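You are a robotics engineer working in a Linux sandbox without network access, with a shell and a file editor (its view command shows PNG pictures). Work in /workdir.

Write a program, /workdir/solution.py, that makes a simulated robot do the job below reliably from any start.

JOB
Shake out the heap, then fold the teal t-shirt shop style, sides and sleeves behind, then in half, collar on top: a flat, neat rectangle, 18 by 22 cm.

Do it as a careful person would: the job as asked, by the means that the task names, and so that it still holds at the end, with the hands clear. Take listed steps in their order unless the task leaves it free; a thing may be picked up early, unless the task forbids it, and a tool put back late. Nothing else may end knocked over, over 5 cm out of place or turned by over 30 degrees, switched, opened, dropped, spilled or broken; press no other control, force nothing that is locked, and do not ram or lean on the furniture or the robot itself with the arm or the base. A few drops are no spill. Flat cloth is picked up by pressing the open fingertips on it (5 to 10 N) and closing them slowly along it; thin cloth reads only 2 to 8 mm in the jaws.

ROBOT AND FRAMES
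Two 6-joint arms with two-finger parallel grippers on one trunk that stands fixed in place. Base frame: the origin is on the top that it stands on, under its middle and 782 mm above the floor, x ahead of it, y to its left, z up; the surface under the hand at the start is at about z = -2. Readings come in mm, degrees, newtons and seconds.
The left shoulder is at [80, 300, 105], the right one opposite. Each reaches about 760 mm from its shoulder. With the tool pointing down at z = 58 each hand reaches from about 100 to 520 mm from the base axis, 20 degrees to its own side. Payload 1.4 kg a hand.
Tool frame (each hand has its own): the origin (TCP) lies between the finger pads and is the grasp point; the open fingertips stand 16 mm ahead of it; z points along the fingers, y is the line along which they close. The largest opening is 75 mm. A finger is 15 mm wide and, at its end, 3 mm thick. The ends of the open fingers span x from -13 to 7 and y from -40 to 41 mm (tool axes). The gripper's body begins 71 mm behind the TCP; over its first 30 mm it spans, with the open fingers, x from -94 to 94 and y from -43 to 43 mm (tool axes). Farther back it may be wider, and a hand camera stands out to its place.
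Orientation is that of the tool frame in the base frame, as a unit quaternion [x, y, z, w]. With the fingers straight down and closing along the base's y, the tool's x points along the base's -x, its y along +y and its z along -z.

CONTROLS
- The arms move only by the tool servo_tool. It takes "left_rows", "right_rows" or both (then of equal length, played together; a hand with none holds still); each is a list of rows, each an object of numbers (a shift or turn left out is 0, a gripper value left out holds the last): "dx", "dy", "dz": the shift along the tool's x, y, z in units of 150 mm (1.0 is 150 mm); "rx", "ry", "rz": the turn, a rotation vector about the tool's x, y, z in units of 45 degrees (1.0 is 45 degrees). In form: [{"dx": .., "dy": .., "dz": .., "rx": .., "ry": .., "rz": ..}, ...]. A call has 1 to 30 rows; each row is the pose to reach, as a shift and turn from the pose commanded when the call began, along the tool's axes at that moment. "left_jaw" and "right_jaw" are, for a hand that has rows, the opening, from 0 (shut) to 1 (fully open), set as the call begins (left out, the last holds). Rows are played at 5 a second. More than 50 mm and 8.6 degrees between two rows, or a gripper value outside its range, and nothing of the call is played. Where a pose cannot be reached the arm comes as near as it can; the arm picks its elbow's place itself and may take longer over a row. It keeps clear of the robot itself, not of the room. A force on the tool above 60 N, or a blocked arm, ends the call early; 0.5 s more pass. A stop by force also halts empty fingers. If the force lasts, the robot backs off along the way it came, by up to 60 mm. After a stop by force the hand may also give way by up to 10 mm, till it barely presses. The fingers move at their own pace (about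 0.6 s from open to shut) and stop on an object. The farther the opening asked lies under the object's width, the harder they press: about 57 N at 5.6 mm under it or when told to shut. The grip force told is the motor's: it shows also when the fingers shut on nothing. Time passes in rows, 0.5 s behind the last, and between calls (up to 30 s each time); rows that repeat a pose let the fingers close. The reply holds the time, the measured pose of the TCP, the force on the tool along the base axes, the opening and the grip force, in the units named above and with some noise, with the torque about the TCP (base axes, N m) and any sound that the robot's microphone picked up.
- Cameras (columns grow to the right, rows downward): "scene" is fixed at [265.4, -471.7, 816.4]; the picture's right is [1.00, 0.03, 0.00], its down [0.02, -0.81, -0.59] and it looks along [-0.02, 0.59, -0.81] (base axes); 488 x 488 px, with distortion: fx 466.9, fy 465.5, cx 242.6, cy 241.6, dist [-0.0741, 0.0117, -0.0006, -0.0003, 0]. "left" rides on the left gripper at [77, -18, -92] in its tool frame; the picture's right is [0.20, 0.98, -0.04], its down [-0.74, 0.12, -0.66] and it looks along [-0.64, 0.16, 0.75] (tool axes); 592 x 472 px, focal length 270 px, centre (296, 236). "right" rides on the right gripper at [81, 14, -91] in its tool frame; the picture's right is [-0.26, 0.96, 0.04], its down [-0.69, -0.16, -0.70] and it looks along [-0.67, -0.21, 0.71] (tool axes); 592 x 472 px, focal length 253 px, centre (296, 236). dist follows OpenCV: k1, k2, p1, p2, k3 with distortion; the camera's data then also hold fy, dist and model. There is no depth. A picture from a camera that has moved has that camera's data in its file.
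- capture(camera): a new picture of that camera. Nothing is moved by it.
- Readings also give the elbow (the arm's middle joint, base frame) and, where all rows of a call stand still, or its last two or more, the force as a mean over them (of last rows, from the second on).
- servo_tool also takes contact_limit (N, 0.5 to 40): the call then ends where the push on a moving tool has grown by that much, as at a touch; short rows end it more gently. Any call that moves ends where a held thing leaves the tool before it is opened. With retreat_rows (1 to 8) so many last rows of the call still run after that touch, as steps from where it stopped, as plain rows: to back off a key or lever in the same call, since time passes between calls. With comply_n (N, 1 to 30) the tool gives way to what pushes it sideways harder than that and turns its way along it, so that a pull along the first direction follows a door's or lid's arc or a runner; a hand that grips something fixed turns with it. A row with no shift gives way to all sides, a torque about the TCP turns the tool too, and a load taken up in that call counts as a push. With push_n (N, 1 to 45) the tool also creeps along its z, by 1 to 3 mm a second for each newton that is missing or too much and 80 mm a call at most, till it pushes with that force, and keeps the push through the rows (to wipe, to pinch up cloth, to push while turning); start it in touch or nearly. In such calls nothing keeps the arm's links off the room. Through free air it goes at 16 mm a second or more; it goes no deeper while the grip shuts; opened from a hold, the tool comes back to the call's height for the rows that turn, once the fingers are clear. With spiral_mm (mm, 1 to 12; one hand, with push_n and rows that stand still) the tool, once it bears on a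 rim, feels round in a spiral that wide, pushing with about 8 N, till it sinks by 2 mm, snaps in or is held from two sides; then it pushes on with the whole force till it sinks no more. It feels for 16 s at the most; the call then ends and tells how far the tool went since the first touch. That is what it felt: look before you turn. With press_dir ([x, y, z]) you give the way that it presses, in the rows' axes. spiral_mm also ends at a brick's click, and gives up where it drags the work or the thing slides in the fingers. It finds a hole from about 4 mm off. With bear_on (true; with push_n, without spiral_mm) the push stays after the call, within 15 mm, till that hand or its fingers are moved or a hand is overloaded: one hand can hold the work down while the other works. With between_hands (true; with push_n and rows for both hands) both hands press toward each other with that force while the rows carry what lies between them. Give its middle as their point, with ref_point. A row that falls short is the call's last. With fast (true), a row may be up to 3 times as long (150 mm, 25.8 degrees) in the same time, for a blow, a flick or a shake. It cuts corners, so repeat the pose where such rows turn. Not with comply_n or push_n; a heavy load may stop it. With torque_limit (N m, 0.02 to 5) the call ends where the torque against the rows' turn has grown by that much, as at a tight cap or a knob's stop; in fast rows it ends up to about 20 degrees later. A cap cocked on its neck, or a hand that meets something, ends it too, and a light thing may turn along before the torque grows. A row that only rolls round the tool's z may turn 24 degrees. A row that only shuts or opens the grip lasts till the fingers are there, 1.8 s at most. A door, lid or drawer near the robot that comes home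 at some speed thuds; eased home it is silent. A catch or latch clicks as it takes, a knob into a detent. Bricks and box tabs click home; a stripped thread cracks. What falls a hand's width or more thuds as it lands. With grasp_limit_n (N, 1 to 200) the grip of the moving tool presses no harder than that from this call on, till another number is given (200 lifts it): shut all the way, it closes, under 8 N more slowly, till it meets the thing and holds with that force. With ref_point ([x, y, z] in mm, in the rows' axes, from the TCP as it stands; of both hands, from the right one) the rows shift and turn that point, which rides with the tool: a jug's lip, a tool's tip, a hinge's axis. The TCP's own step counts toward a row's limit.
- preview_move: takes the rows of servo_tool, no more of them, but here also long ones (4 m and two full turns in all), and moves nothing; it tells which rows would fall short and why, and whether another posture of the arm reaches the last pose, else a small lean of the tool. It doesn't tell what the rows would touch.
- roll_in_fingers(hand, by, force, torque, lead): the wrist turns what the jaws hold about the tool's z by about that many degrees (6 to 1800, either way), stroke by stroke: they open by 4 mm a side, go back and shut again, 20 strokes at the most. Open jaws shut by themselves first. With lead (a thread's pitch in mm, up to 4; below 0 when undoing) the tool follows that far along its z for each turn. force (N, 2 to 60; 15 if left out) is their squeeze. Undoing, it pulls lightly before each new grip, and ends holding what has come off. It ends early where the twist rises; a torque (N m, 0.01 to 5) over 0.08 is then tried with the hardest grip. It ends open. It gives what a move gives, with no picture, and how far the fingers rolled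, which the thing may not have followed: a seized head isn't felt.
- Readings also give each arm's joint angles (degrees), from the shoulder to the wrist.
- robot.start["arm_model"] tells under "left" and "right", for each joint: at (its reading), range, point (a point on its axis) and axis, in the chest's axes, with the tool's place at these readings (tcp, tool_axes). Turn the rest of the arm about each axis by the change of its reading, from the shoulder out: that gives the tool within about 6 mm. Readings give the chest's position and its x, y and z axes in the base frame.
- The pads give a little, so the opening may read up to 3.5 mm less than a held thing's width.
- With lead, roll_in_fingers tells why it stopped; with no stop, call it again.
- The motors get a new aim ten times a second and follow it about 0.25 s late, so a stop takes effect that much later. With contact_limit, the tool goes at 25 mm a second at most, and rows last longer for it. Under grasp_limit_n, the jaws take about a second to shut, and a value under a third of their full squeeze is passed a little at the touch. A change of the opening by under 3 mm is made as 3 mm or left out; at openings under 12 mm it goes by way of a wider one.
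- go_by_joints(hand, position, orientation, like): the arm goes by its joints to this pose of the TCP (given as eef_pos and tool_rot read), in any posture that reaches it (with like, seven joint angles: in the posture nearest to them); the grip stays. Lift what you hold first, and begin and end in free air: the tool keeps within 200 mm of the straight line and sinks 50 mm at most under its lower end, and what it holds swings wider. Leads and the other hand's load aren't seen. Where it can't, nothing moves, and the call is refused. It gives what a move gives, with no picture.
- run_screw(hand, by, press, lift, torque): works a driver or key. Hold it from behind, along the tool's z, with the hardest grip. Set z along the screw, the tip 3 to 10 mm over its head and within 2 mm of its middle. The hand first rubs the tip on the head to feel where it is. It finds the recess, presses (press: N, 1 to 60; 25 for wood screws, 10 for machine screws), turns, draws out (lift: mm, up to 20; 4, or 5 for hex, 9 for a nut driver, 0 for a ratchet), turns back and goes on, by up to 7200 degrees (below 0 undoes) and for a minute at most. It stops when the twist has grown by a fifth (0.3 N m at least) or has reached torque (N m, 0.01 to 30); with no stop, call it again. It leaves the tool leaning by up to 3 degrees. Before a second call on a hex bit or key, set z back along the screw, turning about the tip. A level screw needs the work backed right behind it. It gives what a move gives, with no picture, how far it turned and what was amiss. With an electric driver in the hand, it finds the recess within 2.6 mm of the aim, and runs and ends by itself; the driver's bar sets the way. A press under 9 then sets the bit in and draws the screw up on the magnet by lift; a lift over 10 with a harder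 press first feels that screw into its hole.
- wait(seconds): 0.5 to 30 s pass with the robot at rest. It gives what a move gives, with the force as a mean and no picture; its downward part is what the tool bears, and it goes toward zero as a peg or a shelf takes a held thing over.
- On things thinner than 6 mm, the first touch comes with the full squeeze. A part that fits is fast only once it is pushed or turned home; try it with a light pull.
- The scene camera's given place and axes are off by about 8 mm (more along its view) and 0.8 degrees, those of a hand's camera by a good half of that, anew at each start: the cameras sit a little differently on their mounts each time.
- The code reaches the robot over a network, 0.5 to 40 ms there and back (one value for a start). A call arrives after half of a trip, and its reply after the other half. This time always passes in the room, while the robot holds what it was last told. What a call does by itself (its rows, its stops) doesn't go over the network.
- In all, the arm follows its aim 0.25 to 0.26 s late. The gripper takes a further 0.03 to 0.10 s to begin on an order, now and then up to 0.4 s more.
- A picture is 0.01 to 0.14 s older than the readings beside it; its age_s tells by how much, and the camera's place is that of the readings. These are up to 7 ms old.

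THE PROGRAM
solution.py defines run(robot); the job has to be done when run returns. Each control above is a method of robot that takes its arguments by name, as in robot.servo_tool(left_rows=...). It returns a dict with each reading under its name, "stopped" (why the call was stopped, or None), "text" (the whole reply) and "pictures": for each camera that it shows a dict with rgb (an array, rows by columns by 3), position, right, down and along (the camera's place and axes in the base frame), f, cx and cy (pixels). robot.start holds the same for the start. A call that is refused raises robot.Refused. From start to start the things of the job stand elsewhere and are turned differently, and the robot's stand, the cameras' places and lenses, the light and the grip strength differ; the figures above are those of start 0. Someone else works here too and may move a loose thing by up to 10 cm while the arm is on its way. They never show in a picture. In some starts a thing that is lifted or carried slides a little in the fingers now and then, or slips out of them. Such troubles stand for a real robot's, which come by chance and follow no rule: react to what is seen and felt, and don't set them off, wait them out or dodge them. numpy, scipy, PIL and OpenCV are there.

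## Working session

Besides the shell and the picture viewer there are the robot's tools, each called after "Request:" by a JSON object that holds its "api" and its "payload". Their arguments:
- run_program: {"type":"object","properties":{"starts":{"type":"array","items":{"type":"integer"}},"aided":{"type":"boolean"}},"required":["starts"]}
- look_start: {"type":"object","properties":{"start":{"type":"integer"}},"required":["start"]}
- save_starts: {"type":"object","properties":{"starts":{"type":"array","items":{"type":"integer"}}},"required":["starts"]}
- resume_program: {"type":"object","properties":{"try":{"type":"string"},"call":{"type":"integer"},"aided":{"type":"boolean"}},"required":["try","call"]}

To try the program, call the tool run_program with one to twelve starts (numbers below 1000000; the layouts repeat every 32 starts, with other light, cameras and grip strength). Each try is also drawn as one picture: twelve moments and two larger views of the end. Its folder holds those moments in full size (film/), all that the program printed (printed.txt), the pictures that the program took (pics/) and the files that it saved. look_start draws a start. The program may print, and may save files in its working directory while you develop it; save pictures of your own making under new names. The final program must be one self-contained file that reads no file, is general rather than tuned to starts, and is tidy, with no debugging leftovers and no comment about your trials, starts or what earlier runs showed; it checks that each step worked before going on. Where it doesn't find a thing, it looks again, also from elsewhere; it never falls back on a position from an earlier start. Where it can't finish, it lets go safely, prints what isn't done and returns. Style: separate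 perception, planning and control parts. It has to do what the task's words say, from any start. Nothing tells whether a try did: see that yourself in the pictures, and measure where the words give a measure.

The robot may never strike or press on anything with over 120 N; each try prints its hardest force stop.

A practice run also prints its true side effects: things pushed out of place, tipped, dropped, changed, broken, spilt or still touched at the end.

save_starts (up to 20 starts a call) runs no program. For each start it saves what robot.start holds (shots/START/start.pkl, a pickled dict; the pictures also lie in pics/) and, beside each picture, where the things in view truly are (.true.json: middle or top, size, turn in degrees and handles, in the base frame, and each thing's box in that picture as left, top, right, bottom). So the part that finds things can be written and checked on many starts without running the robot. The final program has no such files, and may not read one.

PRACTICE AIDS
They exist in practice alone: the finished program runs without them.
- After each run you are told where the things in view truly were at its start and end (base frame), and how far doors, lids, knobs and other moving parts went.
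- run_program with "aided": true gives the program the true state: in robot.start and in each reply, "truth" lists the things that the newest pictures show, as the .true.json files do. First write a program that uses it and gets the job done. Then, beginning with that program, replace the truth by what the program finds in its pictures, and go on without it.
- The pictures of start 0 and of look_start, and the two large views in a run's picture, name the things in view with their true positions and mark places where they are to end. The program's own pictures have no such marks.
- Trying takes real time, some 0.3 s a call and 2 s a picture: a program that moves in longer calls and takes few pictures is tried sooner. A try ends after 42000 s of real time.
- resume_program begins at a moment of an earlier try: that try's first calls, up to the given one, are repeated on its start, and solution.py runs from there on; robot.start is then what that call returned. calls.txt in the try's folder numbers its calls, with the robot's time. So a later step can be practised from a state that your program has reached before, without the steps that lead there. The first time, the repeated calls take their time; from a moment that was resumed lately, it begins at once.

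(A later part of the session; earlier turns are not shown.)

View /workdir/view/m.jpg

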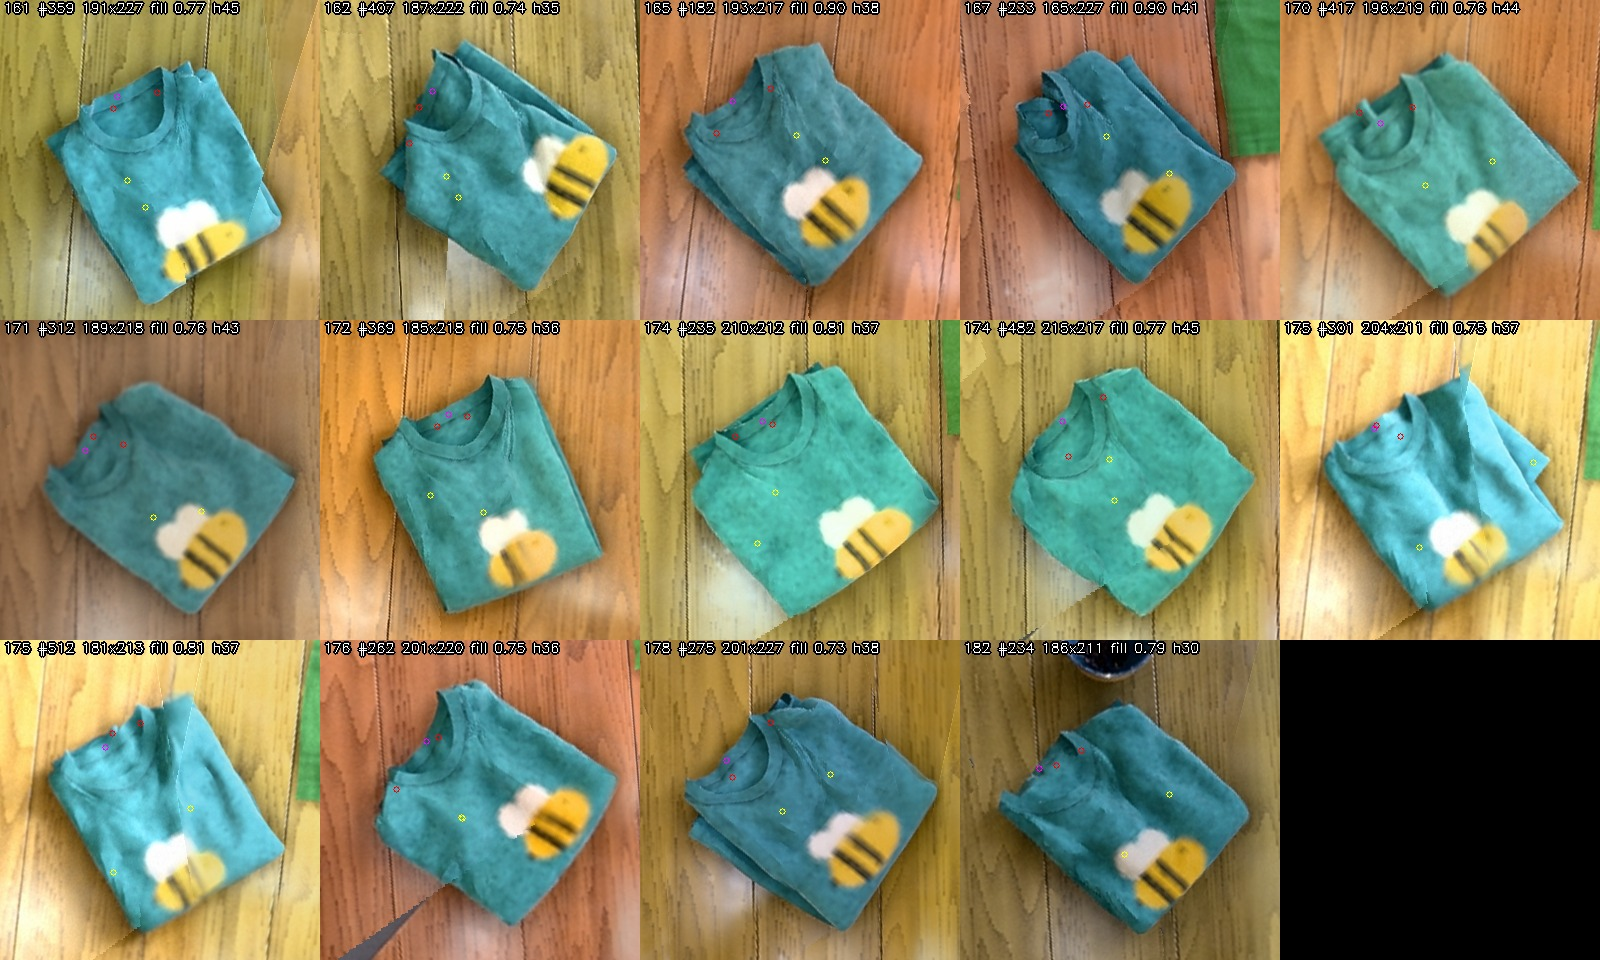

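```bash
cd /workdir; ls; wc -l src/*; cat build.sh; cat src/00_head.py src/39_folds.py
```

```text
__pycache__
build.sh
dev
pics
runs
shots
solution.py
src
start0
view
   26 src/00_head.py
  149 src/10_arm.py
  203 src/20_camera.py
  270 src/25_cloth.py
  180 src/30_motion.py
   59 src/32_grips.py
  174 src/35_places.py
  162 src/38_choice.py
  184 src/39_folds.py
  125 src/40_control.py
  153 src/45_skills.py
   92 src/50_job.py
 1777 total
#!/bin/bash
# usage: build.sh [extra file]  -> development build;  build.sh final -> tidy build
cd /workdir
if [ "$1" = final ]; then cat src/*.py > solution.py; else cat src/*.py "$@" dev/wrap.py > solution.py; fi
cat src/*.py > dev/lib.py
python3 -m py_compile solution.py
"""Shakes out a heaped t-shirt and folds it shop style with two arms.

Parts: geometry and arm model, perception, planning, control, and the job's steps.
Lengths are mm in the base frame and angles radians, unless a name says otherwise.
"""
import collections
import contextlib
import functools
import itertools

import cv2
import numpy as np
from scipy import ndimage
from scipy.spatial import cKDTree
from scipy.spatial.transform import Rotation

HANDS = ("left", "right")
SIDE = {"left": 1.0, "right": -1.0}
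OTHER = {"left": "right", "right": "left"}
UP = np.array([0.0, 0.0, 1.0])


class Setback(Exception):
    """A step did not work; the shirt has to be looked at anew."""


# ======================================================================================================
# Planning: folds
# ======================================================================================================

HEM_GRIP = np.array([153.0, 20.0])
# Places of the two hands, in the pattern, where they pinch and where they pass in a side's fold and in the last one.
SIDE_FOLD = np.array([(HEM_GRIP + (15, 0), CUFF_HIGH)]), np.array([((40, 20), (-30, 306))])
HALF_FOLD = np.array([((95, 465), (-95, 465))]), np.array([((72, 50), (-72, 50))])
PACKET_EDGE = evenly(np.array([(-CREASE, 0), (CREASE, 0), (CREASE, FOLDED_LENGTH), (-CREASE, FOLDED_LENGTH)]), 60)
Gesture = collections.namedtuple("Gesture", "name tracks side", defaults=[0])


def reach_cost(ground, layouts, fold, side=1):
    """How hard it is for the hands to get to the places of a fold."""
    stages = [(images, points * (side, 1)) for images, places in zip((ground.pinch, ground.passing), fold) for points in places]
    return np.min([np.max([ground.pair(images, points[::order], layouts) for images, points in stages], 0)
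                   for order in (1, -1)], 0)


def folding_cost(ground, folded=(), layouts=GRID):
    """How badly layouts suit the next fold and, with less weight, those after it.

    Both hands can get at either side of a shirt that lies aslant, so its hem should point toward the roomy side.
    """
    sides = np.sort([reach_cost(ground, layouts, SIDE_FOLD, side) for side in (1, -1) if side not in folded], 0)
    first, *later = *sides, reach_cost(ground, layouts, HALF_FOLD)
    shape, slant = shape_with(folded)[::10], np.degrees(wrap(layouts.hemward)) * ground.roomy_side
    return (jointly(first, ground.worst(ground.lying, shape, layouts)) + 0.4 * np.sqrt(sum(later))
            + 0.2 * ground.covered(shape, layouts) + 0.5 * ground.covered(PACKET_EDGE, layouts)
            + excess(np.abs(slant - 42), 12, 25))


def arc(taken, start, end, arch, landing):
    """The path that draws pinched cloth out to `start` and carries it over to `end`."""
    share = np.linspace(0, 1, 19)
    places = start + np.outer(1 - np.cos(share * np.pi), end - start) / 2
    heights = 8 + (landing - 8) * share + arch * norm(end - start) / 2 * np.sin(share * np.pi)
    return np.vstack([waypoints([taken], 10), waypoints(places, heights)])


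class Stroke:
    """A gesture with its grips: the hands take the lying cloth, move along paths, and slip off it."""

    # Ways off the cloth, as (onward, up); the wipe strokes the collar flat as the hands go on and apart.
    SLIP, WIPE = ((8, 1), (20, 8), (22, 60)), ((10, 0), (25, 0), (45, 2), (50, 15), (50, 60))

    def __init__(self, space, gesture, grips, tracks):
        self.space, self.name, self.side, self.grips = space, gesture.name, gesture.side, grips
        self.paths = {hand: track.path for hand, track in tracks.items()}
        self.exit = self._along({hand: self._way_off(hand) for hand in tracks})

    def stations(self, depths=dict.fromkeys(HANDS, 0.0)):
        return self._along({hand: path - (0, 0, depths[hand], 0) for hand, path in self.paths.items()})

    def _along(self, paths):
        return [{hand: self.space.along(hand, self.grips[hand], point) for hand, point in zip(paths, points)}
                for points in zip(*paths.values())]

    def _way_off(self, hand):
        before, end = self.paths[hand][-2:]
        onward, steps = unit(end[:2] - before[:2]) * (self.name != "slide"), self.SLIP
        if self.name == "halve":
            onward, steps = unit(onward + 0.18 * unit(end[:2] - self.paths[OTHER[hand]][-1, :2])), self.WIPE
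        return [end + np.r_[further * onward, rise, 0] for further, rise in steps]

    @classmethod
    def plan(cls, space, ground, gesture):
        """The stroke that makes a gesture, or None where the arms cannot."""
        for tracks in assignments(gesture.tracks):
            for grips in itertools.islice(grip_choices(space, ground, tracks), 15):
                with contextlib.suppress(Setback):
                    stroke, above = cls(space, gesture, grips, tracks), {**PARKED, **space.stations(grips, HOVER)}
                    if space.is_clear(above, space.route(above, [space.stations(grips, -8)] + stroke.stations() + stroke.exit)):
                        return stroke
        return None


class Folder:
    """Plans the strokes that fold a shirt which lies flat and face down. `misses` counts the strokes that just failed."""

    # Cloth that the crease and the pinch use up, at the hem, the sleeve and the collar.
    HEM_USE, SLEEVE_USE, COLLAR_USE = 28.0, 48.0, 50.0
    # Ways of the fingertips over the folded shirt, as (across, from its collar end, over the table).
    BRUSH = [(0, 125, 90), (0, 120, 50), (0, 110, 32), (0, 85, 31), (0, 60, 29), (0, 35, 26), (0, 10, 24), (0, -15, 24),
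             (0, -25, 70)]
    PATS = [(u, v, height) for u, v in ((45, 65), (-45, 65), (-45, 135), (45, 135))
            for height in (70, 45, 30, 20, 13, 9, 9, 30, 70)]

    def __init__(self, space, match, misses=0):
        self.space, self.match, self.misses = space, match, misses
        self.cloth, self.layout, self.ground = match.cloth, match.layout, Ground(match.cloth)

    def next_stroke(self):
        """The next step of the folding, or a slide to where it can be made, or None."""
        sides = sorted({1, -1} - set(self.match.folded), key=lambda side: reach_cost(self.ground, self.layout, SIDE_FOLD, side))
        gestures = list(map(self._fold_side, sides)) or [self._fold_in_half()]
        return self._first(gestures if self.misses != 2 else []) or self._first(
            slide for slide, target in self._slides() if self._first(self._moved(each, target) for each in gestures))

    def smoothing(self, cloth, way):
        """Stations that take one hand's fingers along a way over the folded shirt."""
        def misfit(hand):
            reach = places - NOMINAL[hand].base[:2]
            return abs(wrap(heading(reach[0]) - self.layout.hemward)) + excess(norm(reach).max(), 680, 30)

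        way, (u, v) = np.array(way), self.layout.local(cloth.outline).T
        places = self.layout.place(way[:, :2] + (midrange(u), v.min()))
        hand = min(HANDS, key=misfit)
        outward = self.space.outward(hand, places.mean(0))
        axes = tool_axes(outward + np.clip(wrap(self.layout.hemward - outward), -0.5, 0.5), np.radians(38))
        return [{hand: self.space.over(hand, xy, axes, height)} for xy, height in zip(places, way[:, 2])
                if sample(self.ground.to_standing, xy) > 50]

    def _first(self, gestures):
        return next(filter(None, (Stroke.plan(self.space, self.ground, gesture) for gesture in gestures)), None)

    def _bite(self, edge, inward, depth):
        return edge + (depth + 5 * min(self.misses, 2)) * inward

    def _fold_side(self, side):
        """Folds a side in by hem corner and sleeve, so that its crease runs parallel to the other side's."""
        layout, match = self.layout, self.match
        inward, creases = -side * layout.axes[0], np.full(2, CREASE)
        if match.folded:
            opposite = layout.scale * np.array([match.crease_at(-side, length) for length in (90, 300)])
            creases = np.clip(2 * CREASE - 3 - opposite, CREASE - 15, CREASE + 10)
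        hem, cuff = match.edge_at((HEM_GRIP + (17, 0)) * (side, 1)), match.cuff_corner(side)
        sleeve = match.edge_at((290 * side, 310)) if cuff is None else cuff
        drawn_out = sleeve - 5 * inward if cuff is None else layout.place(CUFF_HIGH * (side, 1))
        hem_flap, sleeve_flap = (layout.middle - [hem, drawn_out]) @ inward - creases
        taken = self._bite(hem, inward, 5)
        paths = (arc(taken, taken - 4 * inward, 2 * hem - taken + (2 * hem_flap - self.HEM_USE) * inward, 1.1, 10),
                 arc(self._bite(sleeve, self.cloth.inward(sleeve), 8), drawn_out,
                     drawn_out + (2 * sleeve_flap - self.SLEEVE_USE) * (inward + 0.05 * layout.axes[1]), 0.8, 14))
        return Gesture("side", [Track(path, inward) for path in paths], side)

    def _fold_in_half(self):
        """Carries the collar end by its corners over to the hem."""
        layout, hemward = self.layout, -self.layout.axes[1]
        u, v = layout.local(self.cloth.outline).T
        hem, top = (self.cloth.outline @ hemward)[[np.argmin(np.abs(u) + np.abs(v)), np.argmax(v)]]
        collar_end, hem_end = (np.mean([side * self.match.crease_at(side, at) for side in (1, -1)]) for at in (375, 35))
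        tracks = []
        for side in (1, -1):
            outward = side * layout.axes[0]
            diagonal = unit(0.75 * hemward - outward)
            aside = side * (u - midrange(u[v > v.max() - 45]))
            taken = self._bite(self.cloth.outline[np.argmax(1.3 * aside + v + 10 * np.minimum(aside, 68))], diagonal, 10)
            start = taken + 3 * outward
            travel = hem + top - 2 * taken @ hemward - self.COLLAR_USE
            end = start + travel * hemward + (hem_end - collar_end) * layout.axes[0]
            tracks.append(Track(arc(taken, start, end, 0.6, 18), diagonal, 15, leans=LEANS[LEANS >= 0]))
        return Gesture("halve", tracks)

    def _moved(self, gesture, target):
        """A gesture as it would be if the shirt lay at another layout."""
        turn = self.layout.axes.T @ target.axes
        return gesture._replace(tracks=[
            track._replace(path=np.c_[target.middle + (track.path[:, :2] - self.layout.middle) @ turn, track.path[:, 2:]],
                           closing=track.closing @ turn) for track in gesture.tracks])

    def _slides(self):
        """Gestures that press on the leading edge and draw the shirt along the table, with where it lies then."""
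        layout, folded = self.layout, self.match.folded
        left, right = (side * (55 if side in folded else 126) for side in (1, -1))
        corners = np.array([(left, 35), (left, 365), (right, 365), (right, 35), (left, 35)])
        edges = [corners[k:k + 2] for k in range(4)] if len(folded) < 2 else [corners[:2] * (0, 1)]
        need, options = folding_cost(self.ground, folded), []
        for edge in edges:
            outward = -across(unit((edge[1] - edge[0]) @ layout.axes))
            starts = np.array(sorted(layout.place(edge), key=lambda xy: -xy[1]))
            points = PATTERN_MIDDLE + (starts - layout.middle) @ layout.axes.T
            costs = jointly(need, self.ground.pair(self.ground.pinch, points))
            for start, point in zip(starts, points):
                shift = GRID.place(point) - start
                costs = costs + norm(shift) / 1200 + (len(folded) < 2) * excess(0.7 * norm(shift) - shift @ outward, 0, 25)
            options += [(cost, (starts, points, target)) for cost, target in best_layouts(costs)
                        if cost < 2.5 and abs(wrap(target.hemward - layout.hemward)) < np.radians(32)]
        for starts, points, target in cheapest(options, 8):
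            yaws = np.linspace(0, wrap(target.hemward - layout.hemward), 12)
            yield Gesture("slide", [Track(waypoints(np.linspace(start, end, len(yaws)), 0, yaws), layout.axes[1])
                                    for start, end in zip(starts, target.place(points))]), target
```

```bash
cd /workdir; cat src/50_job.py src/45_skills.py
```

```text
# ======================================================================================================
# The job
# ======================================================================================================

class Job:
    """Spreads and folds the shirt. It is looked at after every step, and spread anew where a fold went wrong."""

    MOST_MOVES, MOST_STROKES = 45, 14
    # For each attempt: by how many mm the shirt may be out of shape.
    TOLERANCES = (16, 18, 22, 28, 40)

    def __init__(self, rig):
        self.rig, self.space, self.handler = rig, rig.space, Handler(rig)

    def _attempt(self, action, *arguments):
        """Tells whether an action went through, and what it returned; after a setback the hands are freed."""
        try:
            return True, action(*arguments)
        except Setback as setback:
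            print("Setback:", setback)
            self.handler.recover()
            return False, None

    def _look(self):
        for _ in range(3):
            seen, cloth = self._attempt(self.rig.look)
            if seen:
                return cloth
        raise Setback("the shirt cannot be found")

    def spread(self, tolerance):
        """Shakes the shirt out and lays it down till it lies flat and face down where it can be folded."""
        history, last_held, failures = [], (), 0
        for count in range(self.MOST_MOVES):
            spreader = Spreader(self.space, self._look(), history, last_held)
            match = spreader.match
            if (match.is_open and not match.face_up and max(match.flaw(), match.sleeve_flaw()) < tolerance + max(count - 8, 0)
                    and folding_cost(spreader.ground, (), match.layout) < 4 and Folder(self.space, match).next_stroke()):
                return match
            moves = list(itertools.islice(spreader.moves(), max(failures, 1)))
            if not moves:
                raise Setback("the shirt lies out of reach")
            done, held = self._attempt(self.handler.carry_out, match.cloth, moves[-1])
            failures = 0 if done else failures + 1
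            if done:
                history, last_held = history + [moves[-1].name], held
        raise Setback("the shirt could not be spread flat")

    def fold(self, match, tolerance):
        """Folds sides and sleeves in and the shirt in half. Returns the packet, or None where a step spoilt the shape."""
        misses = 0
        for _ in range(self.MOST_STROKES):
            folder = Folder(self.space, match, misses)
            stroke = folder.next_stroke()
            if stroke is None:
                break
            done, _ = self._attempt(self.handler.stroke, match.cloth, stroke)
            misses, cloth = 0 if done else misses + 1, self._look()
            if stroke.name == "halve" and cloth.area < 0.8 * match.cloth.area:
                return self.smooth(folder, cloth)
            outcomes = [match.folded] + ([match.folded + (stroke.side,)] if stroke.name == "side" else [])
            match = min((Match(cloth, match.layout.hemward, folded) for folded in outcomes), key=Match.flaw)
            if match.flaw() > tolerance + 12:
                break
        return None

    def smooth(self, folder, cloth):
        """Brushes the collar forward and presses the folded shirt flat."""
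        for way in (folder.BRUSH, folder.PATS):
            self._attempt(lambda: self.handler.smooth(folder.smoothing(cloth, way)))
            cloth = self._look()
        return Packet(cloth)

    def do(self):
        for tolerance in self.TOLERANCES:
            packet = self.fold(self.spread(tolerance), tolerance)
            if packet and packet.is_neat(tolerance + 4):
                print(f"The shirt is folded, {packet.width:.0f} by {packet.length:.0f} mm, with the collar on top.")
                return
        raise Setback("the shirt is not folded neatly")


def run(robot):
    rig = Rig(robot)
    try:
        rig.calibrate()
        Job(rig).do()
    except Setback as setback:
        print("The job is not done:", setback)
        with contextlib.suppress(Setback):
            Handler(rig).recover()
            rig.travel(PARKED)
class Handler:
    """Handles cloth: pinches, lifts, shakes, lays and lets go."""

    PINCH_FORCE, SLIDE_FORCE, TAUT_LAG = 11.0, 6.0, 6.0

    def __init__(self, rig):
        self.rig, self.space = rig, rig.space

    def check_held(self, hands):
        if not all(self.rig.holds(hand) for hand in hands):
            raise Setback("the cloth is not in the fingers")

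    def check_unmoved(self, cloth, hand, xy):
        """Compares a close view of a grip's surroundings with the footprint that the grip was planned on."""
        rgb, seen = self.rig.view(hand).on_plane(self.space.table + 4)
        near = seen & (np.hypot(MAP_X - xy[0], MAP_Y - xy[1]) < 90)
        wrong = np.where(is_teal(rgb), ~grow(cloth.mask | cloth.others, 35), grow(cloth.teal, -18))
        if np.sum(wrong & near) > 0.12 * near.sum():
            raise Setback("the shirt has been moved")

    def press(self, cloth, grips, opening, force):
        """Presses the open fingers on the cloth. Returns how far under the table each hand is commanded for it."""
        rig = self.rig
        depths, touching = dict.fromkeys(grips, force - 7), self.space.stations(grips, 0)

        def pressed():
            return {hand: self.space.shifted(hand, q, -depths[hand] * UP) for hand, q in touching.items()}

        above = self.space.stations(grips, HOVER if cloth.area > 0.3 * PATTERN_AREA else HOVER + 40)
        rig.travel({**PARKED, **above}, dict.fromkeys(grips, opening / JAW_SPAN))
        for hand, grip in grips.items():
            self.check_unmoved(cloth, hand, grip.xy)
        rig.move(*(self.space.stations(grips, height + 7 - force) for height in (39, 24, 15, 7)), pressed())
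        for _ in range(3):
            missing = {hand: force - rig.reading[hand + "_wrist_force"][2] for hand in grips}
            if max(missing.values()) < 0:
                break
            depths = {hand: depths[hand] + np.clip((missing[hand] + 3) / 2.5, 0, 5) for hand in grips}
            rig.play([{**rig.joints, **pressed()}])
        return depths

    def pinch(self, cloth, grips, opening):
        self.press(cloth, grips, opening, self.PINCH_FORCE)
        self.rig.set_jaws(dict.fromkeys(grips, 0.0))
        self.rig.move(self.space.stations(grips, 0), self.space.stations(grips, 10))
        self.check_held(grips)

    def withdraw(self, hands, away=(0, 0)):
        """Lifts open hands off the cloth; they draw back toward their own sides where it is narrow."""
        rig, space = self.rig, self.space
        for back in (0, 20, 45):
            with contextlib.suppress(Setback):
                homeward = {hand: back * unit((300, 180 * SIDE[hand]) - rig.place(hand)[:2]) for hand in hands}
                return rig.move(*({hand: space.shifted(hand, rig.joints[hand], np.r_[away + share * homeward[hand], rise])
                                   for hand in hands} for share, rise in ((0.2, 12), (1, HOVER))))
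        raise Setback("the hands cannot be lifted")

    def let_go(self, hands, away=(0, 0), opening=38):
        places = [self.rig.place(hand)[:2] for hand in hands]
        self.rig.set_jaws(dict.fromkeys(hands, opening / JAW_SPAN))
        with contextlib.suppress(Setback):
            self.withdraw(hands, away)
        return places

    def carry_out(self, cloth, move):
        """Makes a move that spreads the shirt. Returns the places at which the hands let go."""
        self.pinch(cloth, move.grips, WIDE)
        if len(move.grips) == 2:
            return self.spread(Hold(self.space, move.grips, cloth.middle), move.lays)
        self.rig.move(self.space.stations(move.grips, 60))
        return self.draw_out(*move.grips)

    def draw_out(self, hand):
        """Lifts the shirt by one place till it hangs, and lays it across the table."""
        rig = self.rig
        rig.travel({OTHER[hand]: PARKED[OTHER[hand]]})
        for reach in (150, 125, 100, 75):
            way = [(np.array([280.0, SIDE[hand] * y]), height) for y, height in
                   ((100, 330), (50 - reach, 500), (-reach, 410), (30, 190), (200, 50), (230, 25))]
            rows = self.space.route(rig.joints, [{hand: self.space.over(hand, xy, tool_axes(self.space.outward(hand, xy)), height)}
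                                                 for xy, height in way])
            if self.space.is_clear(rig.joints, rows):
                break
        rig.follow(rows)
        self.check_held([hand])
        return self.let_go([hand], opening=50)

    def stretch(self, hold, lay):
        """Draws the hands apart till the cloth between them is straight."""
        def pull():
            return self.rig.lag("right")[1] - self.rig.lag("left")[1]

        while pull() < self.TAUT_LAG and hold.widen(lay):
            self.rig.move(hold.aloft(lay))
            self.check_held(HANDS)
        hold.span -= 14 + max(pull(), 0)

    def spread(self, hold, lays):
        """Lifts the shirt with both hands, stretches and shakes it, and lays it down."""
        rig = self.rig
        rig.move(*hold.lifting(lays[0]))
        self.check_held(HANDS)
        self.stretch(hold, lays[0])
        rig.move(*hold.shaking(lays[0]), pace=3)
        self.check_held(HANDS)
        for hold.span, lay in itertools.product(hold.span - np.array([0, 30, 70, 120]), lays):
            way = hold.way_down(lay)
            if way:
                lead, rows, swings = way
                rig.follow(self.space.route(rig.joints, [hold.aloft(lay)]) + lead)
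                rig.pause(2.0 if swings else 1.0)
                rig.follow(rows, fast=swings)
                return self.let_go(HANDS, 12 * lay.way)
        raise Setback("there is no room to lay the shirt down")

    def stroke(self, cloth, stroke):
        """Makes one stroke of the folding."""
        rig = self.rig
        if stroke.name == "slide":
            rig.move(*stroke.stations(self.press(cloth, stroke.grips, NARROW, self.SLIDE_FORCE)))
        else:
            self.pinch(cloth, stroke.grips, NARROW)
            rig.move(*stroke.stations())
            self.check_held(stroke.grips)
            rig.set_jaws(dict.fromkeys(stroke.grips, 24 / JAW_SPAN))
        rig.move(*stroke.exit)

    def smooth(self, stations):
        """Passes open fingers over the folded shirt."""
        self.rig.travel({**PARKED, **stations[0]}, dict.fromkeys(stations[0], 0.75))
        self.rig.move(*stations[1:])

    def recover(self):
        """Lowers whatever is held to the table, lets go and lifts both hands clear."""
        rig = self.rig
        holding = [hand for hand in HANDS if rig.holds(hand)]
        with contextlib.suppress(Setback):
            if len(holding) == 1 and rig.place(*holding)[2] > 150:
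                self.draw_out(*holding)
        for height in (50, 150):
            lifted = {hand: Grip(np.clip(rig.place(hand)[:2], (260, -120), (330, 120)), rig.pose(hand)[1])
                      for hand in HANDS if rig.holds(hand) and rig.place(hand)[2] > height + 60}
            with contextlib.suppress(Setback):
                if lifted:
                    rig.move({**PARKED, **self.space.stations(lifted, height)} if len(lifted) == len(holding)
                             else self.space.stations(lifted, height))
        rig.set_jaws(dict.fromkeys(HANDS, 0.6))
        for hand in HANDS:
            with contextlib.suppress(Setback):
                if rig.place(hand)[2] < 100:
                    self.withdraw([hand])
```

```bash
cd /workdir; cat src/25_cloth.py; cat dev/folds.py dev/packets.sh dev/sum.sh dev/logjob.py dev/wrap.py
```

```text
# ======================================================================================================
# Perception: the shirt on the table
# ======================================================================================================

def tints(rgb):
    """Logarithmic green-over-red and blue-over-green of a picture."""
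    level = np.log(np.asarray(rgb, np.float32) + 8)
    return level[..., 1] - level[..., 0], level[..., 2] - level[..., 1]


def is_teal(rgb):
    green, blue = tints(rgb)
    return (green > 0.14) & (blue > -0.55 * green - 0.02) & (blue < 0.7 * green)


def is_foreign(rgb):
    """Colours that the wooden table does not have."""
    green, blue = tints(rgb)
    return (green > 0.1) | (green + blue > 0.35)


def is_robot(rgb):
    green, blue = tints(rgb)
    return (np.abs(green) < 0.13) & (np.abs(blue) < 0.15) & (rgb.mean(-1) < 105)


def largest_part(mask):
    count, labels, stats, _ = cv2.connectedComponentsWithStats(mask.astype(np.uint8))
    return labels == 1 + np.argmax(stats[1:, cv2.CC_STAT_AREA]) if count > 1 else np.zeros_like(mask, bool)


def evenly(polygon, spacing=4.0):
    """Evenly spaced places round a polygon."""
    edge = np.vstack([polygon, polygon[:1]])
    way = np.r_[0, np.cumsum(norm(np.diff(edge, axis=0)))]
    at = np.linspace(0, way[-1], max(int(way[-1] / spacing), 8), endpoint=False)
    return np.c_[np.interp(at, way, edge[:, 0]), np.interp(at, way, edge[:, 1])]


def outline_of(mask):
    """The outer edge of a map mask, anticlockwise seen from above."""
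    contours, _ = cv2.findContours(mask.astype(np.uint8), cv2.RETR_EXTERNAL, cv2.CHAIN_APPROX_NONE)
    return evenly(ndimage.gaussian_filter1d(cell_to_xy(max(contours, key=len)[:, 0]), 1.5, axis=0, mode="wrap"))


def sample(image, xy):
    cells = np.round(xy_to_cell(xy)).astype(int)
    return image[np.clip(cells[..., 1], 0, MAP_SHAPE[0] - 1), np.clip(cells[..., 0], 0, MAP_SHAPE[1] - 1)]


def normals_of(outline, reach=3):
    """Outward directions along an anticlockwise outline."""
    along = np.roll(outline, -reach, 0) - np.roll(outline, reach, 0)
    return np.c_[along[:, 1], -along[:, 0]] / np.maximum(norm(along), 1e-9)[:, None]


def distance_to(mask):
    return CELL * np.minimum(cv2.distanceTransform((~mask).astype(np.uint8), cv2.DIST_L2, 5), 500)


def paint(polygon):
    return cv2.fillPoly(np.zeros(MAP_SHAPE, np.uint8), [np.round(8 * xy_to_cell(polygon)).astype(np.int32)], 1, shift=3) > 0


class Cloth:
    """The shirt's footprint on the table, merged from several views, and the other things round it."""

    def __init__(self, views, table, earlier=None):
        self.views = views
        self.layers = [(rgb, seen & ~is_robot(rgb)) for rgb, seen in (view.on_plane(table + 4) for view in views)]
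        self.looks = sum(seen.astype(int) for _, seen in self.layers)
        self.teal = largest_part(grow(grow(self._agreed(is_teal, 2), 4), -4))
        self.mask = ndimage.binary_fill_holes(self.teal)
        self.print_area = self.unteal_area(self.mask)
        self.others = np.where(grow(self.mask, 12), earlier is not None and earlier.others, self._agreed(is_foreign, 8))
        self.standing = self.others & self._agreed(lambda rgb: tints(rgb)[1] > 0.1, 6)
        self.area = self.mask.sum() * CELL ** 2
        if self.area > 0:
            self.middle = np.array([MAP_X[self.mask].mean(), MAP_Y[self.mask].mean()], float)
            self.outline = outline_of(self.mask)
            self.normals = normals_of(self.outline)

    def _agreed(self, test, least):
        votes = sum((test(rgb) & seen).astype(int) for rgb, seen in self.layers)
        return grow(grow(votes > 0.6 * self.looks, -least), least)

    def unteal_area(self, within):
        return np.sum(grow(within & ~self.teal & (self.looks > 0), -4)) * CELL ** 2

    def fully_seen(self):
        return self.area > 0 and np.mean(sample(self.looks, self.outline + 12 * self.normals) < 2) < 0.03

    def ends(self):
        """The two places on the edge that lie farthest apart."""
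        apart = norm(self.outline[:, None] - self.outline)
        return self.outline[list(np.unravel_index(apart.argmax(), apart.shape))]

    def inward(self, xy, radius=45.0):
        """The direction from a place on the edge into the cloth."""
        near = self.mask & (np.hypot(MAP_X - xy[0], MAP_Y - xy[1]) < radius)
        return unit(np.array([MAP_X[near].mean(), MAP_Y[near].mean()]) - xy if near.any() else self.middle - xy)

    def corners(self, radius=40.0):
        """Places where the edge juts out, each with the angle that the cloth fills round it."""
        kernel = disc(radius).astype(np.float32)
        filled = 2 * np.pi * sample(cv2.filter2D(self.mask.astype(np.float32), -1, kernel / kernel.sum()), self.outline)
        filled = ndimage.gaussian_filter1d(filled, 1.0, mode="wrap")
        sharpest = (filled == ndimage.minimum_filter1d(filled, 19, mode="wrap")) & (filled < np.radians(160))
        return list(zip(self.outline[sharpest], filled[sharpest]))

    def edge_near(self, xy):
        return self.outline[norm(self.outline - xy).argmin()]


# Half of the flat shirt, as (across, from the hem up); the other half is its mirror image.
HEM_CORNER, ARMPIT, CUFF_LOW, CUFF_HIGH, SHOULDER_END, NECK_SIDE, NECK = HALF_SHIRT = np.array(
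    [[156.0, 0], [156, 250], [193, 231], [245, 306], [153, 377], [53, 430], [0, 419]])
SLEEVE_ROOT = np.array([185.0, 348.0])
OTHER_SIDE = np.array([-1.0, 1.0])
PATTERN = np.vstack([HALF_SHIRT, HALF_SHIRT[-2::-1] * OTHER_SIDE])
PATTERN_AREA = cv2.contourArea(PATTERN.astype(np.float32))
PATTERN_MIDDLE = np.array([0.0, 215.0])
PATTERN_EDGE = evenly(PATTERN)
FOLDED_WIDTH, FOLDED_LENGTH = 180.0, 220.0
CREASE = FOLDED_WIDTH / 2 - 2


def shape_with(folded):
    """The pattern's edge when the given sides (1, -1) are folded in."""
    low, high = (side * CREASE if side in folded else side * np.inf for side in (-1, 1))
    return evenly(np.c_[np.clip(PATTERN_EDGE[:, 0], low, high), PATTERN_EDGE[:, 1]])


class Layout:
    """Where the flat pattern lies: its middle, the heading from collar to hem, and its size; or an array of such."""

    def __init__(self, middle, hemward, scale=1.0):
        self.middle, self.hemward, self.scale = np.asarray(middle, float), hemward, scale
        self.axes = np.stack([across(bearing(hemward)).T, -bearing(hemward).T], -2)

    def place(self, points):
        return self.middle + self.scale * (np.asarray(points, float) - PATTERN_MIDDLE) @ self.axes

    def local(self, xy):
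        return PATTERN_MIDDLE + (xy - self.middle) @ self.axes.T / self.scale


class Match:
    """The layout of the pattern that best explains a footprint, and how well it does.

    With `hemward`, the shirt is known to lie at about that heading, with the sides in `folded` folded in.
    """

    def __init__(self, cloth, hemward=None, folded=()):
        self.cloth, self.folded = cloth, folded
        self.shape = shape_with(folded)
        self.normals = normals_of(self.shape, 2)
        self.layout = max(map(self._refine, self._guesses(hemward)), key=self._score)
        self.inside = paint(self.layout.place(self.shape))
        self.cover = np.sum(self.inside & cloth.mask) / self.inside.sum()
        self.spill = np.sum(cloth.mask & ~grow(self.inside, 8)) / self.inside.sum()
        self.on_edge = self._agreement(self.layout) > 0.5
        self.is_open = self.cover > 0.62 and self.on_edge.mean() > 0.33
        self.face_up = cloth.print_area > 400

    def follows(self, a, b):
        """The share of the pattern's edge from corner a to corner b along which the cloth's edge runs."""
        return self.on_edge[norm(self.shape - a) + norm(self.shape - b) < norm(a - b) + 0.1].mean()

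    def hem_shows(self):
        sides = [self.follows(HEM_CORNER * (side, 1), ARMPIT * (side, 1)) for side in (1, -1)]
        return self.cover > 0.42 and self.spill < 0.06 and self.follows(-HEM_CORNER, HEM_CORNER) > 0.6 and min(sides) > 0.3

    def hem_is_neat(self):
        return self.on_edge[self.shape[:, 1] < 120].mean() > 0.92

    def edge_at(self, point, is_corner=False):
        """The place on the cloth's edge that stands for a point of the pattern."""
        xy = self.layout.place(point)
        return self.cloth.edge_near(xy + 40 * is_corner * unit(xy - self.layout.middle))

    def flaw(self):
        """How far the cloth falls short of the shape or juts out of it, leaving out sleeves that are yet to be folded."""
        def counts(points):
            u, v = points.T
            return np.isin(np.sign(u), self.folded) | (np.abs(u) < 110) | (v < 170)

        jut = sample(distance_to(self.inside), self.cloth.outline[counts(self.layout.local(self.cloth.outline))])
        return max(np.percentile(self._shortfall(self.shape[counts(self.shape)]), 96), np.percentile(jut, 98))

    def sleeve_flaw(self):
        """How far the sleeves fall short of showing beside the shoulders."""
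        return self._shortfall(np.array([SLEEVE_ROOT, SLEEVE_ROOT * OTHER_SIDE])).max()

    def _shortfall(self, points):
        return sample(distance_to(self.cloth.mask), self.layout.place(points))

    def cuff_corner(self, side):
        """The upper corner of a cuff, or None where the sleeve is doubled over."""
        for tip, angle in self.cloth.corners():
            point = self.layout.local(tip)
            if norm(point - CUFF_HIGH * (side, 1)) < 55 and point[1] > 278 and angle < np.radians(130):
                return tip
        return None

    def crease_at(self, side, length):
        """How far a folded side's edge truly lies from the middle line, at so many mm from the hem."""
        u, v = self.layout.local(self.cloth.outline).T
        on_crease = (side * self.cloth.normals @ self.layout.axes[0] > 0.7) & (np.abs(v - length) < 25)
        return np.median(side * u[on_crease]) if on_crease.any() else CREASE

    def _guesses(self, about_heading, count=12, step=8.0):
        outline, normals = self.cloth.outline[::2] - self.cloth.middle, self.cloth.normals[::2]
        headings = np.radians(range(0, 360, 4)) if about_heading is None else about_heading + np.radians(range(-40, 41, 4))
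        bins = np.arange(-240, 241, step)
        peaks = []
        for hemward in headings:
            trial = Layout((0, 0), hemward)
            i, j = np.nonzero(normals @ (self.normals[::2] @ trial.axes).T > np.cos(np.radians(15)))
            shifts = outline[i] - trial.place(self.shape[::2])[j]
            votes = cv2.GaussianBlur(np.histogram2d(*shifts.T, bins=(bins, bins))[0], (0, 0), 1.2)
            _, top, _, cell = cv2.minMaxLoc(votes.T)
            peaks.append((top, Layout(self.cloth.middle + bins[list(cell)] + step / 2, hemward)))
        tops = np.array([top for top, _ in peaks])
        best = np.flatnonzero(tops == ndimage.maximum_filter1d(tops, 3, mode="wrap"))
        return [peaks[k][1] for k in best[np.argsort(-tops[best])][:count]]

    def _pairs(self, layout):
        """For each place on the pattern's edge: the offset to the cloth's edge, and how alike they run."""
        edge, normals = layout.place(self.shape), self.normals @ layout.axes
        nearest = cKDTree(self.cloth.outline).query(edge)[1]
        alike = np.clip((np.sum(normals * self.cloth.normals[nearest], 1) - 0.8) / 0.15, 0, 1)
        return edge, normals, self.cloth.outline[nearest] - edge, alike

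    def _refine(self, layout):
        for tolerance in (20, 14, 10, 7, 7):
            edge, normals, offset, alike = self._pairs(layout)
            arm = edge - layout.middle
            jacobian = np.c_[normals, arm[:, 0] * normals[:, 1] - arm[:, 1] * normals[:, 0], np.sum(arm * normals, 1)]
            weighted = jacobian.T * alike * np.exp(-0.5 * (norm(offset) / tolerance) ** 2)
            prior = np.array([0.5, 0.5, 1e4, 1e6])
            change = np.linalg.solve(weighted @ jacobian + np.diag(prior),
                                     weighted @ np.sum(offset * normals, 1) + prior * [0, 0, 0, 1 - layout.scale])
            layout = Layout(layout.middle + change[:2], layout.hemward + change[2],
                            np.clip(layout.scale + change[3], 0.93, 1.07))
        return layout

    def _agreement(self, layout):
        _, _, offset, alike = self._pairs(layout)
        return alike * np.exp(-0.5 * (norm(offset) / 10) ** 2)

    def _score(self, layout):
        spill = np.sum(self.cloth.mask & ~paint(layout.place(self.shape))) * CELL ** 2
        return self._agreement(layout).mean() - (0.5 if self.folded else 2) * spill / PATTERN_AREA


class Packet:
    """Measures of the folded shirt."""

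    def __init__(self, cloth):
        hull = cv2.convexHull(cloth.outline.astype(np.float32))
        self.width, self.length = sorted(cv2.minAreaRect(hull)[1])
        self.fill = cv2.contourArea(hull) / (self.width * self.length)
        self.front_shows = cloth.unteal_area(grow(paint(hull[:, 0]), -20)) > 600

    def is_neat(self, tolerance):
        return (max(abs(self.width - FOLDED_WIDTH), abs(self.length - FOLDED_LENGTH)) < tolerance
                and self.fill > 0.85 and self.front_shows)


# folds.py NNN : for each side fold, where it took hold, where it went, and the crease that came of it
from replay import *
import re
np.set_printoptions(precision=0,suppress=True,linewidth=200)
for run in sorted(glob.glob('/workdir/runs/%s_*'%sys.argv[1])):
    ls=[l for l in open(run+'/log.txt') if l.startswith(('MATCH','PLAN','LOOK','SETB'))]
    for a,b,c in zip(ls,ls[1:],ls[2:]):
        if re.match('PLAN (FOLD|SIDE)[-+]',b) and a.startswith('MATCH') and c.startswith('LOOK'):
            m=re.search(r',(-?\d+)\) ([-+]*)',a); h=np.radians(float(m.group(1))); f=tuple(1 if x=='+' else -1 for x in m.group(2)); s=1 if b.split()[1][-1]=='+' else -1
            M=L.Match(look_at(run,int(a.split()[1]))[0],h,f); C=look_at(run,int(c.split()[1]))[0]; N=L.Match(C,h,f+(s,))
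            g=[np.array(x,float) for x in re.findall(r'[lr]\((-?\d+),(-?\d+) f(-?\d+) l(-?\d+)',b)]; e=[np.array(x.split(),float)[:2] for x in re.findall(r'\[([^]]*)\]',b)]
            loc=lambda p,M=M:M.layout.local(p[:2])*(s,1)
            o=np.argsort([loc(x)[1] for x in g])
            t=M.cloth.views[0].truth; tip=max((loc(np.array(p)) for p in t['own_corners'][2:]),key=lambda p:p[0]) if t else 0
            t=C.views[0].truth
            print(run.split('start')[1],c.split()[1],'%+d'%s,len(f),'hem',loc(g[o[0]]),'l%d'%g[o[0]][3],'>%.0f'%loc(e[o[0]])[0],'slv',loc(g[o[1]]),'l%d'%g[o[1]][3],'>%.0f'%loc(e[o[1]])[0],'tip',tip,'=>',np.array([N.crease_at(s,v) for v in (35,150,250,310,375)]),'f%.0f'%N.flaw(),'sh%.0f'%loc(N.layout.middle)[0],'h%d'%(t['top_z']+4) if t else '',sep=' ')
#!/bin/bash
cd /workdir/dev; A=""; for r in ../runs/$1_*; do n=$(grep -B1 "NOTE packet" $r/log.txt | grep LOOK | awk '{print $2}' | paste -sd,); [ -n "$n" ] && A="$A $(basename $r):$n"; done; H=170 python3 zoom.py 5 320 $A
#!/bin/bash
cd /workdir/runs; for d in $(ls -d $1* | sort -V); do echo -n "${d#*start}:"; grep -E "^(LOOK|MATCH|PLAN|SETBACK|Trace|NOTE|The )|  !" $d/log.txt | sed -e 's/  */ /g; s/; the commanded pose.*//; s/approached as far as the arm can//; s/SETBACK //' | awk -v V="$V" '/^LOOK/{if(NF>3){ if(substr($6,1,1)=="n") printf " #%s[%s]",$2,substr($3,3); else printf " #%s[%s %s]", $2,$5,V?$6:substr($6,1,1)} else printf " #%s",$2; next} /^MATCH/{printf "[%s%s]",$5,V?$6:""; next} /^PLAN/{p=$2; if(!V) sub(/\(.*,/,"(",p); printf " %s", p; next} {printf " |%s|", substr($0,1,100)}'; grep -E "^  #" $d/log.txt | tail -1 | awk '{printf " %s %s",$2,$3}'; echo; done


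# ---------------- logging of the job ----------------
T_LIMIT = [700]
_fy = lambda Y: '(%.0f,%.0f,%.0f)' % (*Y.middle, np.degrees(wrap(Y.hemward)))
def _patch(cls, name):
    def deco(f):
        old = getattr(cls, name); setattr(cls, name, lambda self, *a, **k: f(old, self, *a, **k))
    return deco
def _fg(grips, over=None):
    return ' '.join('%s(%.0f,%.0f f%.0f l%.0f)' % (h[0], *g.xy, np.degrees(wrap(heading(g.axes[:, 1]) - np.pi / 2)), np.degrees(np.arcsin(-g.axes[2, 0]))) for h, g in grips.items())
def _fm(M): return 'a%.2f c%.2f f%.0f %s%s %s' % (M.cloth.area / PATTERN_AREA, M.cover, M.flaw(), ('U' if M.face_up else 'D') if M.is_open else 'n', _fy(M.layout), ''.join('+' if s > 0 else '-' for s in M.folded))
@_patch(Spreader, '__init__')
def _(old, self, *a): old(self, *a); print('LOOK', _STATE['n'], _fm(self.match).replace(' D', 's%.0f D' % self.match.sleeve_flaw()))
@_patch(Folder, '__init__')
def _(old, self, *a):
    old(self, *a)
    if len(a) > 2: print('MATCH', _STATE['n'], _fm(self.match), 'k%.3f' % self.layout.scale, *[np.array([self.match.crease_at(s, v) for v in (35, 150, 250, 310, 375)]) for s in self.match.folded])
@_patch(Packet, '__init__')
def _(old, self, *a): old(self, *a); print('NOTE packet %.0fx%.0f fill %.2f front %d' % (self.width, self.length, self.fill, self.front_shows))
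@_patch(Handler, 'carry_out')
def _(old, self, cloth, m):
    print('PLAN', m.name[:4] + (('>' if m.lays[0].sense > 0 else '<') + _fy(m.lays[0].layout) if m.lays else ''), _fg(m.grips)); _STATE['stroke'] = False; return old(self, cloth, m)
@_patch(Handler, 'stroke')
def _(old, self, cloth, s):
    print('PLAN', s.name.upper() + {0: '', 1: '+', -1: '-'}[s.side], _fg(s.grips), *[p[-1] for p in s.paths.values()]); _STATE['stroke'] = True; return old(self, cloth, s)
@_patch(Handler, 'smooth')
def _(old, self, p): print('PLAN', ('PAT' if len(p) > 20 else 'BRUSH') + list(p[0])[0][0]); _STATE['stroke'] = True; return old(self, p)
@_patch(Job, '_look')
def _(old, self):
    if _STATE.get('t', 0) > T_LIMIT[0] and not _STATE.get('stroke'): old(self); print('LOOK', _STATE['n']); raise SystemError('time')
    c = old(self)
    if _STATE.get('stroke'): print('LOOK', _STATE['n'], 'a%.2f' % (c.area / PATTERN_AREA)); _STATE['stroke'] = False
    return c
@_patch(Handler, 'recover')
def _(old, self):
    import sys; e = sys.exc_info()[1]
    if e: print('SETBACK', e, '/'.join(f.name for f in _tb.extract_tb(e.__traceback__)[1:] if f.name not in ('_', '<lambda>')))
    return old(self)

# ---------------- development wrapper ----------------
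import time as _time, pickle as _pickle, builtins as _b, traceback as _tb
np.set_printoptions(precision=1, suppress=True, linewidth=200)
cv2.setNumThreads(1)
_STATE = dict(n=0, truth=None, t0=_time.time())
def print(*a):
    with open('log.txt', 'a') as f: _b.print(*a, file=f)
def truth():
    return _STATE['truth']
class _Logged:
    def __init__(s, robot):
        s.robot = robot; s.start = robot.start; s.Refused = robot.Refused; s.last = robot.start
        if 'left_eef_pos' not in s.start: s.start = s.wait(seconds=0.5)
        s.note(s.start)
    def note(s, r):
        t = [t for t in (r.get('truth') or []) if 'shirt' in t['name']]
        if t: _STATE['truth'] = t[0]
        return t[0] if t else None
    def __getattr__(s, name):
        def call(**k):
            _STATE['n'] += 1; n = _STATE['n']
            r = getattr(s.robot, name)(**k); t = s.note(r)
            if name == 'capture':
                pic = dict(r['pictures'][k['camera']]); pic['rgb'] = cv2.imencode('.png', pic['rgb'])[1]
                _pickle.dump(dict(cam=k['camera'], pic=pic, read={a: b for a, b in s.last.items() if a not in ('pictures', 'truth')}, truth=t), open('cap%03d.pkl' % n, 'wb'))
            elif 'left_eef_pos' in r:
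                s.last = r; _STATE['t'] = r['t']
                f = lambda v: '[' + ' '.join('%.0f' % x for x in v) + ']'
                print('  #%d t%.1f w%.0f' % (n, r['t'], _time.time() - _STATE['t0']), *['%s%s F%s w%.1f' % (h[0], f(r[h + '_eef_pos']), f(r[h + '_wrist_force']), r[h + '_width']) for h in HANDS],
                      ('| ' + ''.join(map(f, t['own_corners'] + [t['neck']])) + ' %.2f %.0f' % (t['lies_open'], t['top_z'])) if t else '')
                extra = [l for l in r['text'].split('\n') if not l.startswith(('left_', 'right_', 't:', 'chest', 'stops so')) and 'joints allow' not in l]
                if extra: print('     !', *extra)
            return r
        return call
_fit = Calibration.fit
def _fit2(self, views):
    ok = _fit(self, views); np.save('cal.npy', self.values); print('calibrated', ok, 'table %.1f' % self.table, np.degrees(self.values[1:7]), np.degrees(self.values[13:19])); return ok
Calibration.fit = _fit2
_run = run
def run(robot):
    try: _run(_Logged(robot))
    except Exception:
        print(_tb.format_exc()); _b.print(_tb.format_exc()[-300:])
```

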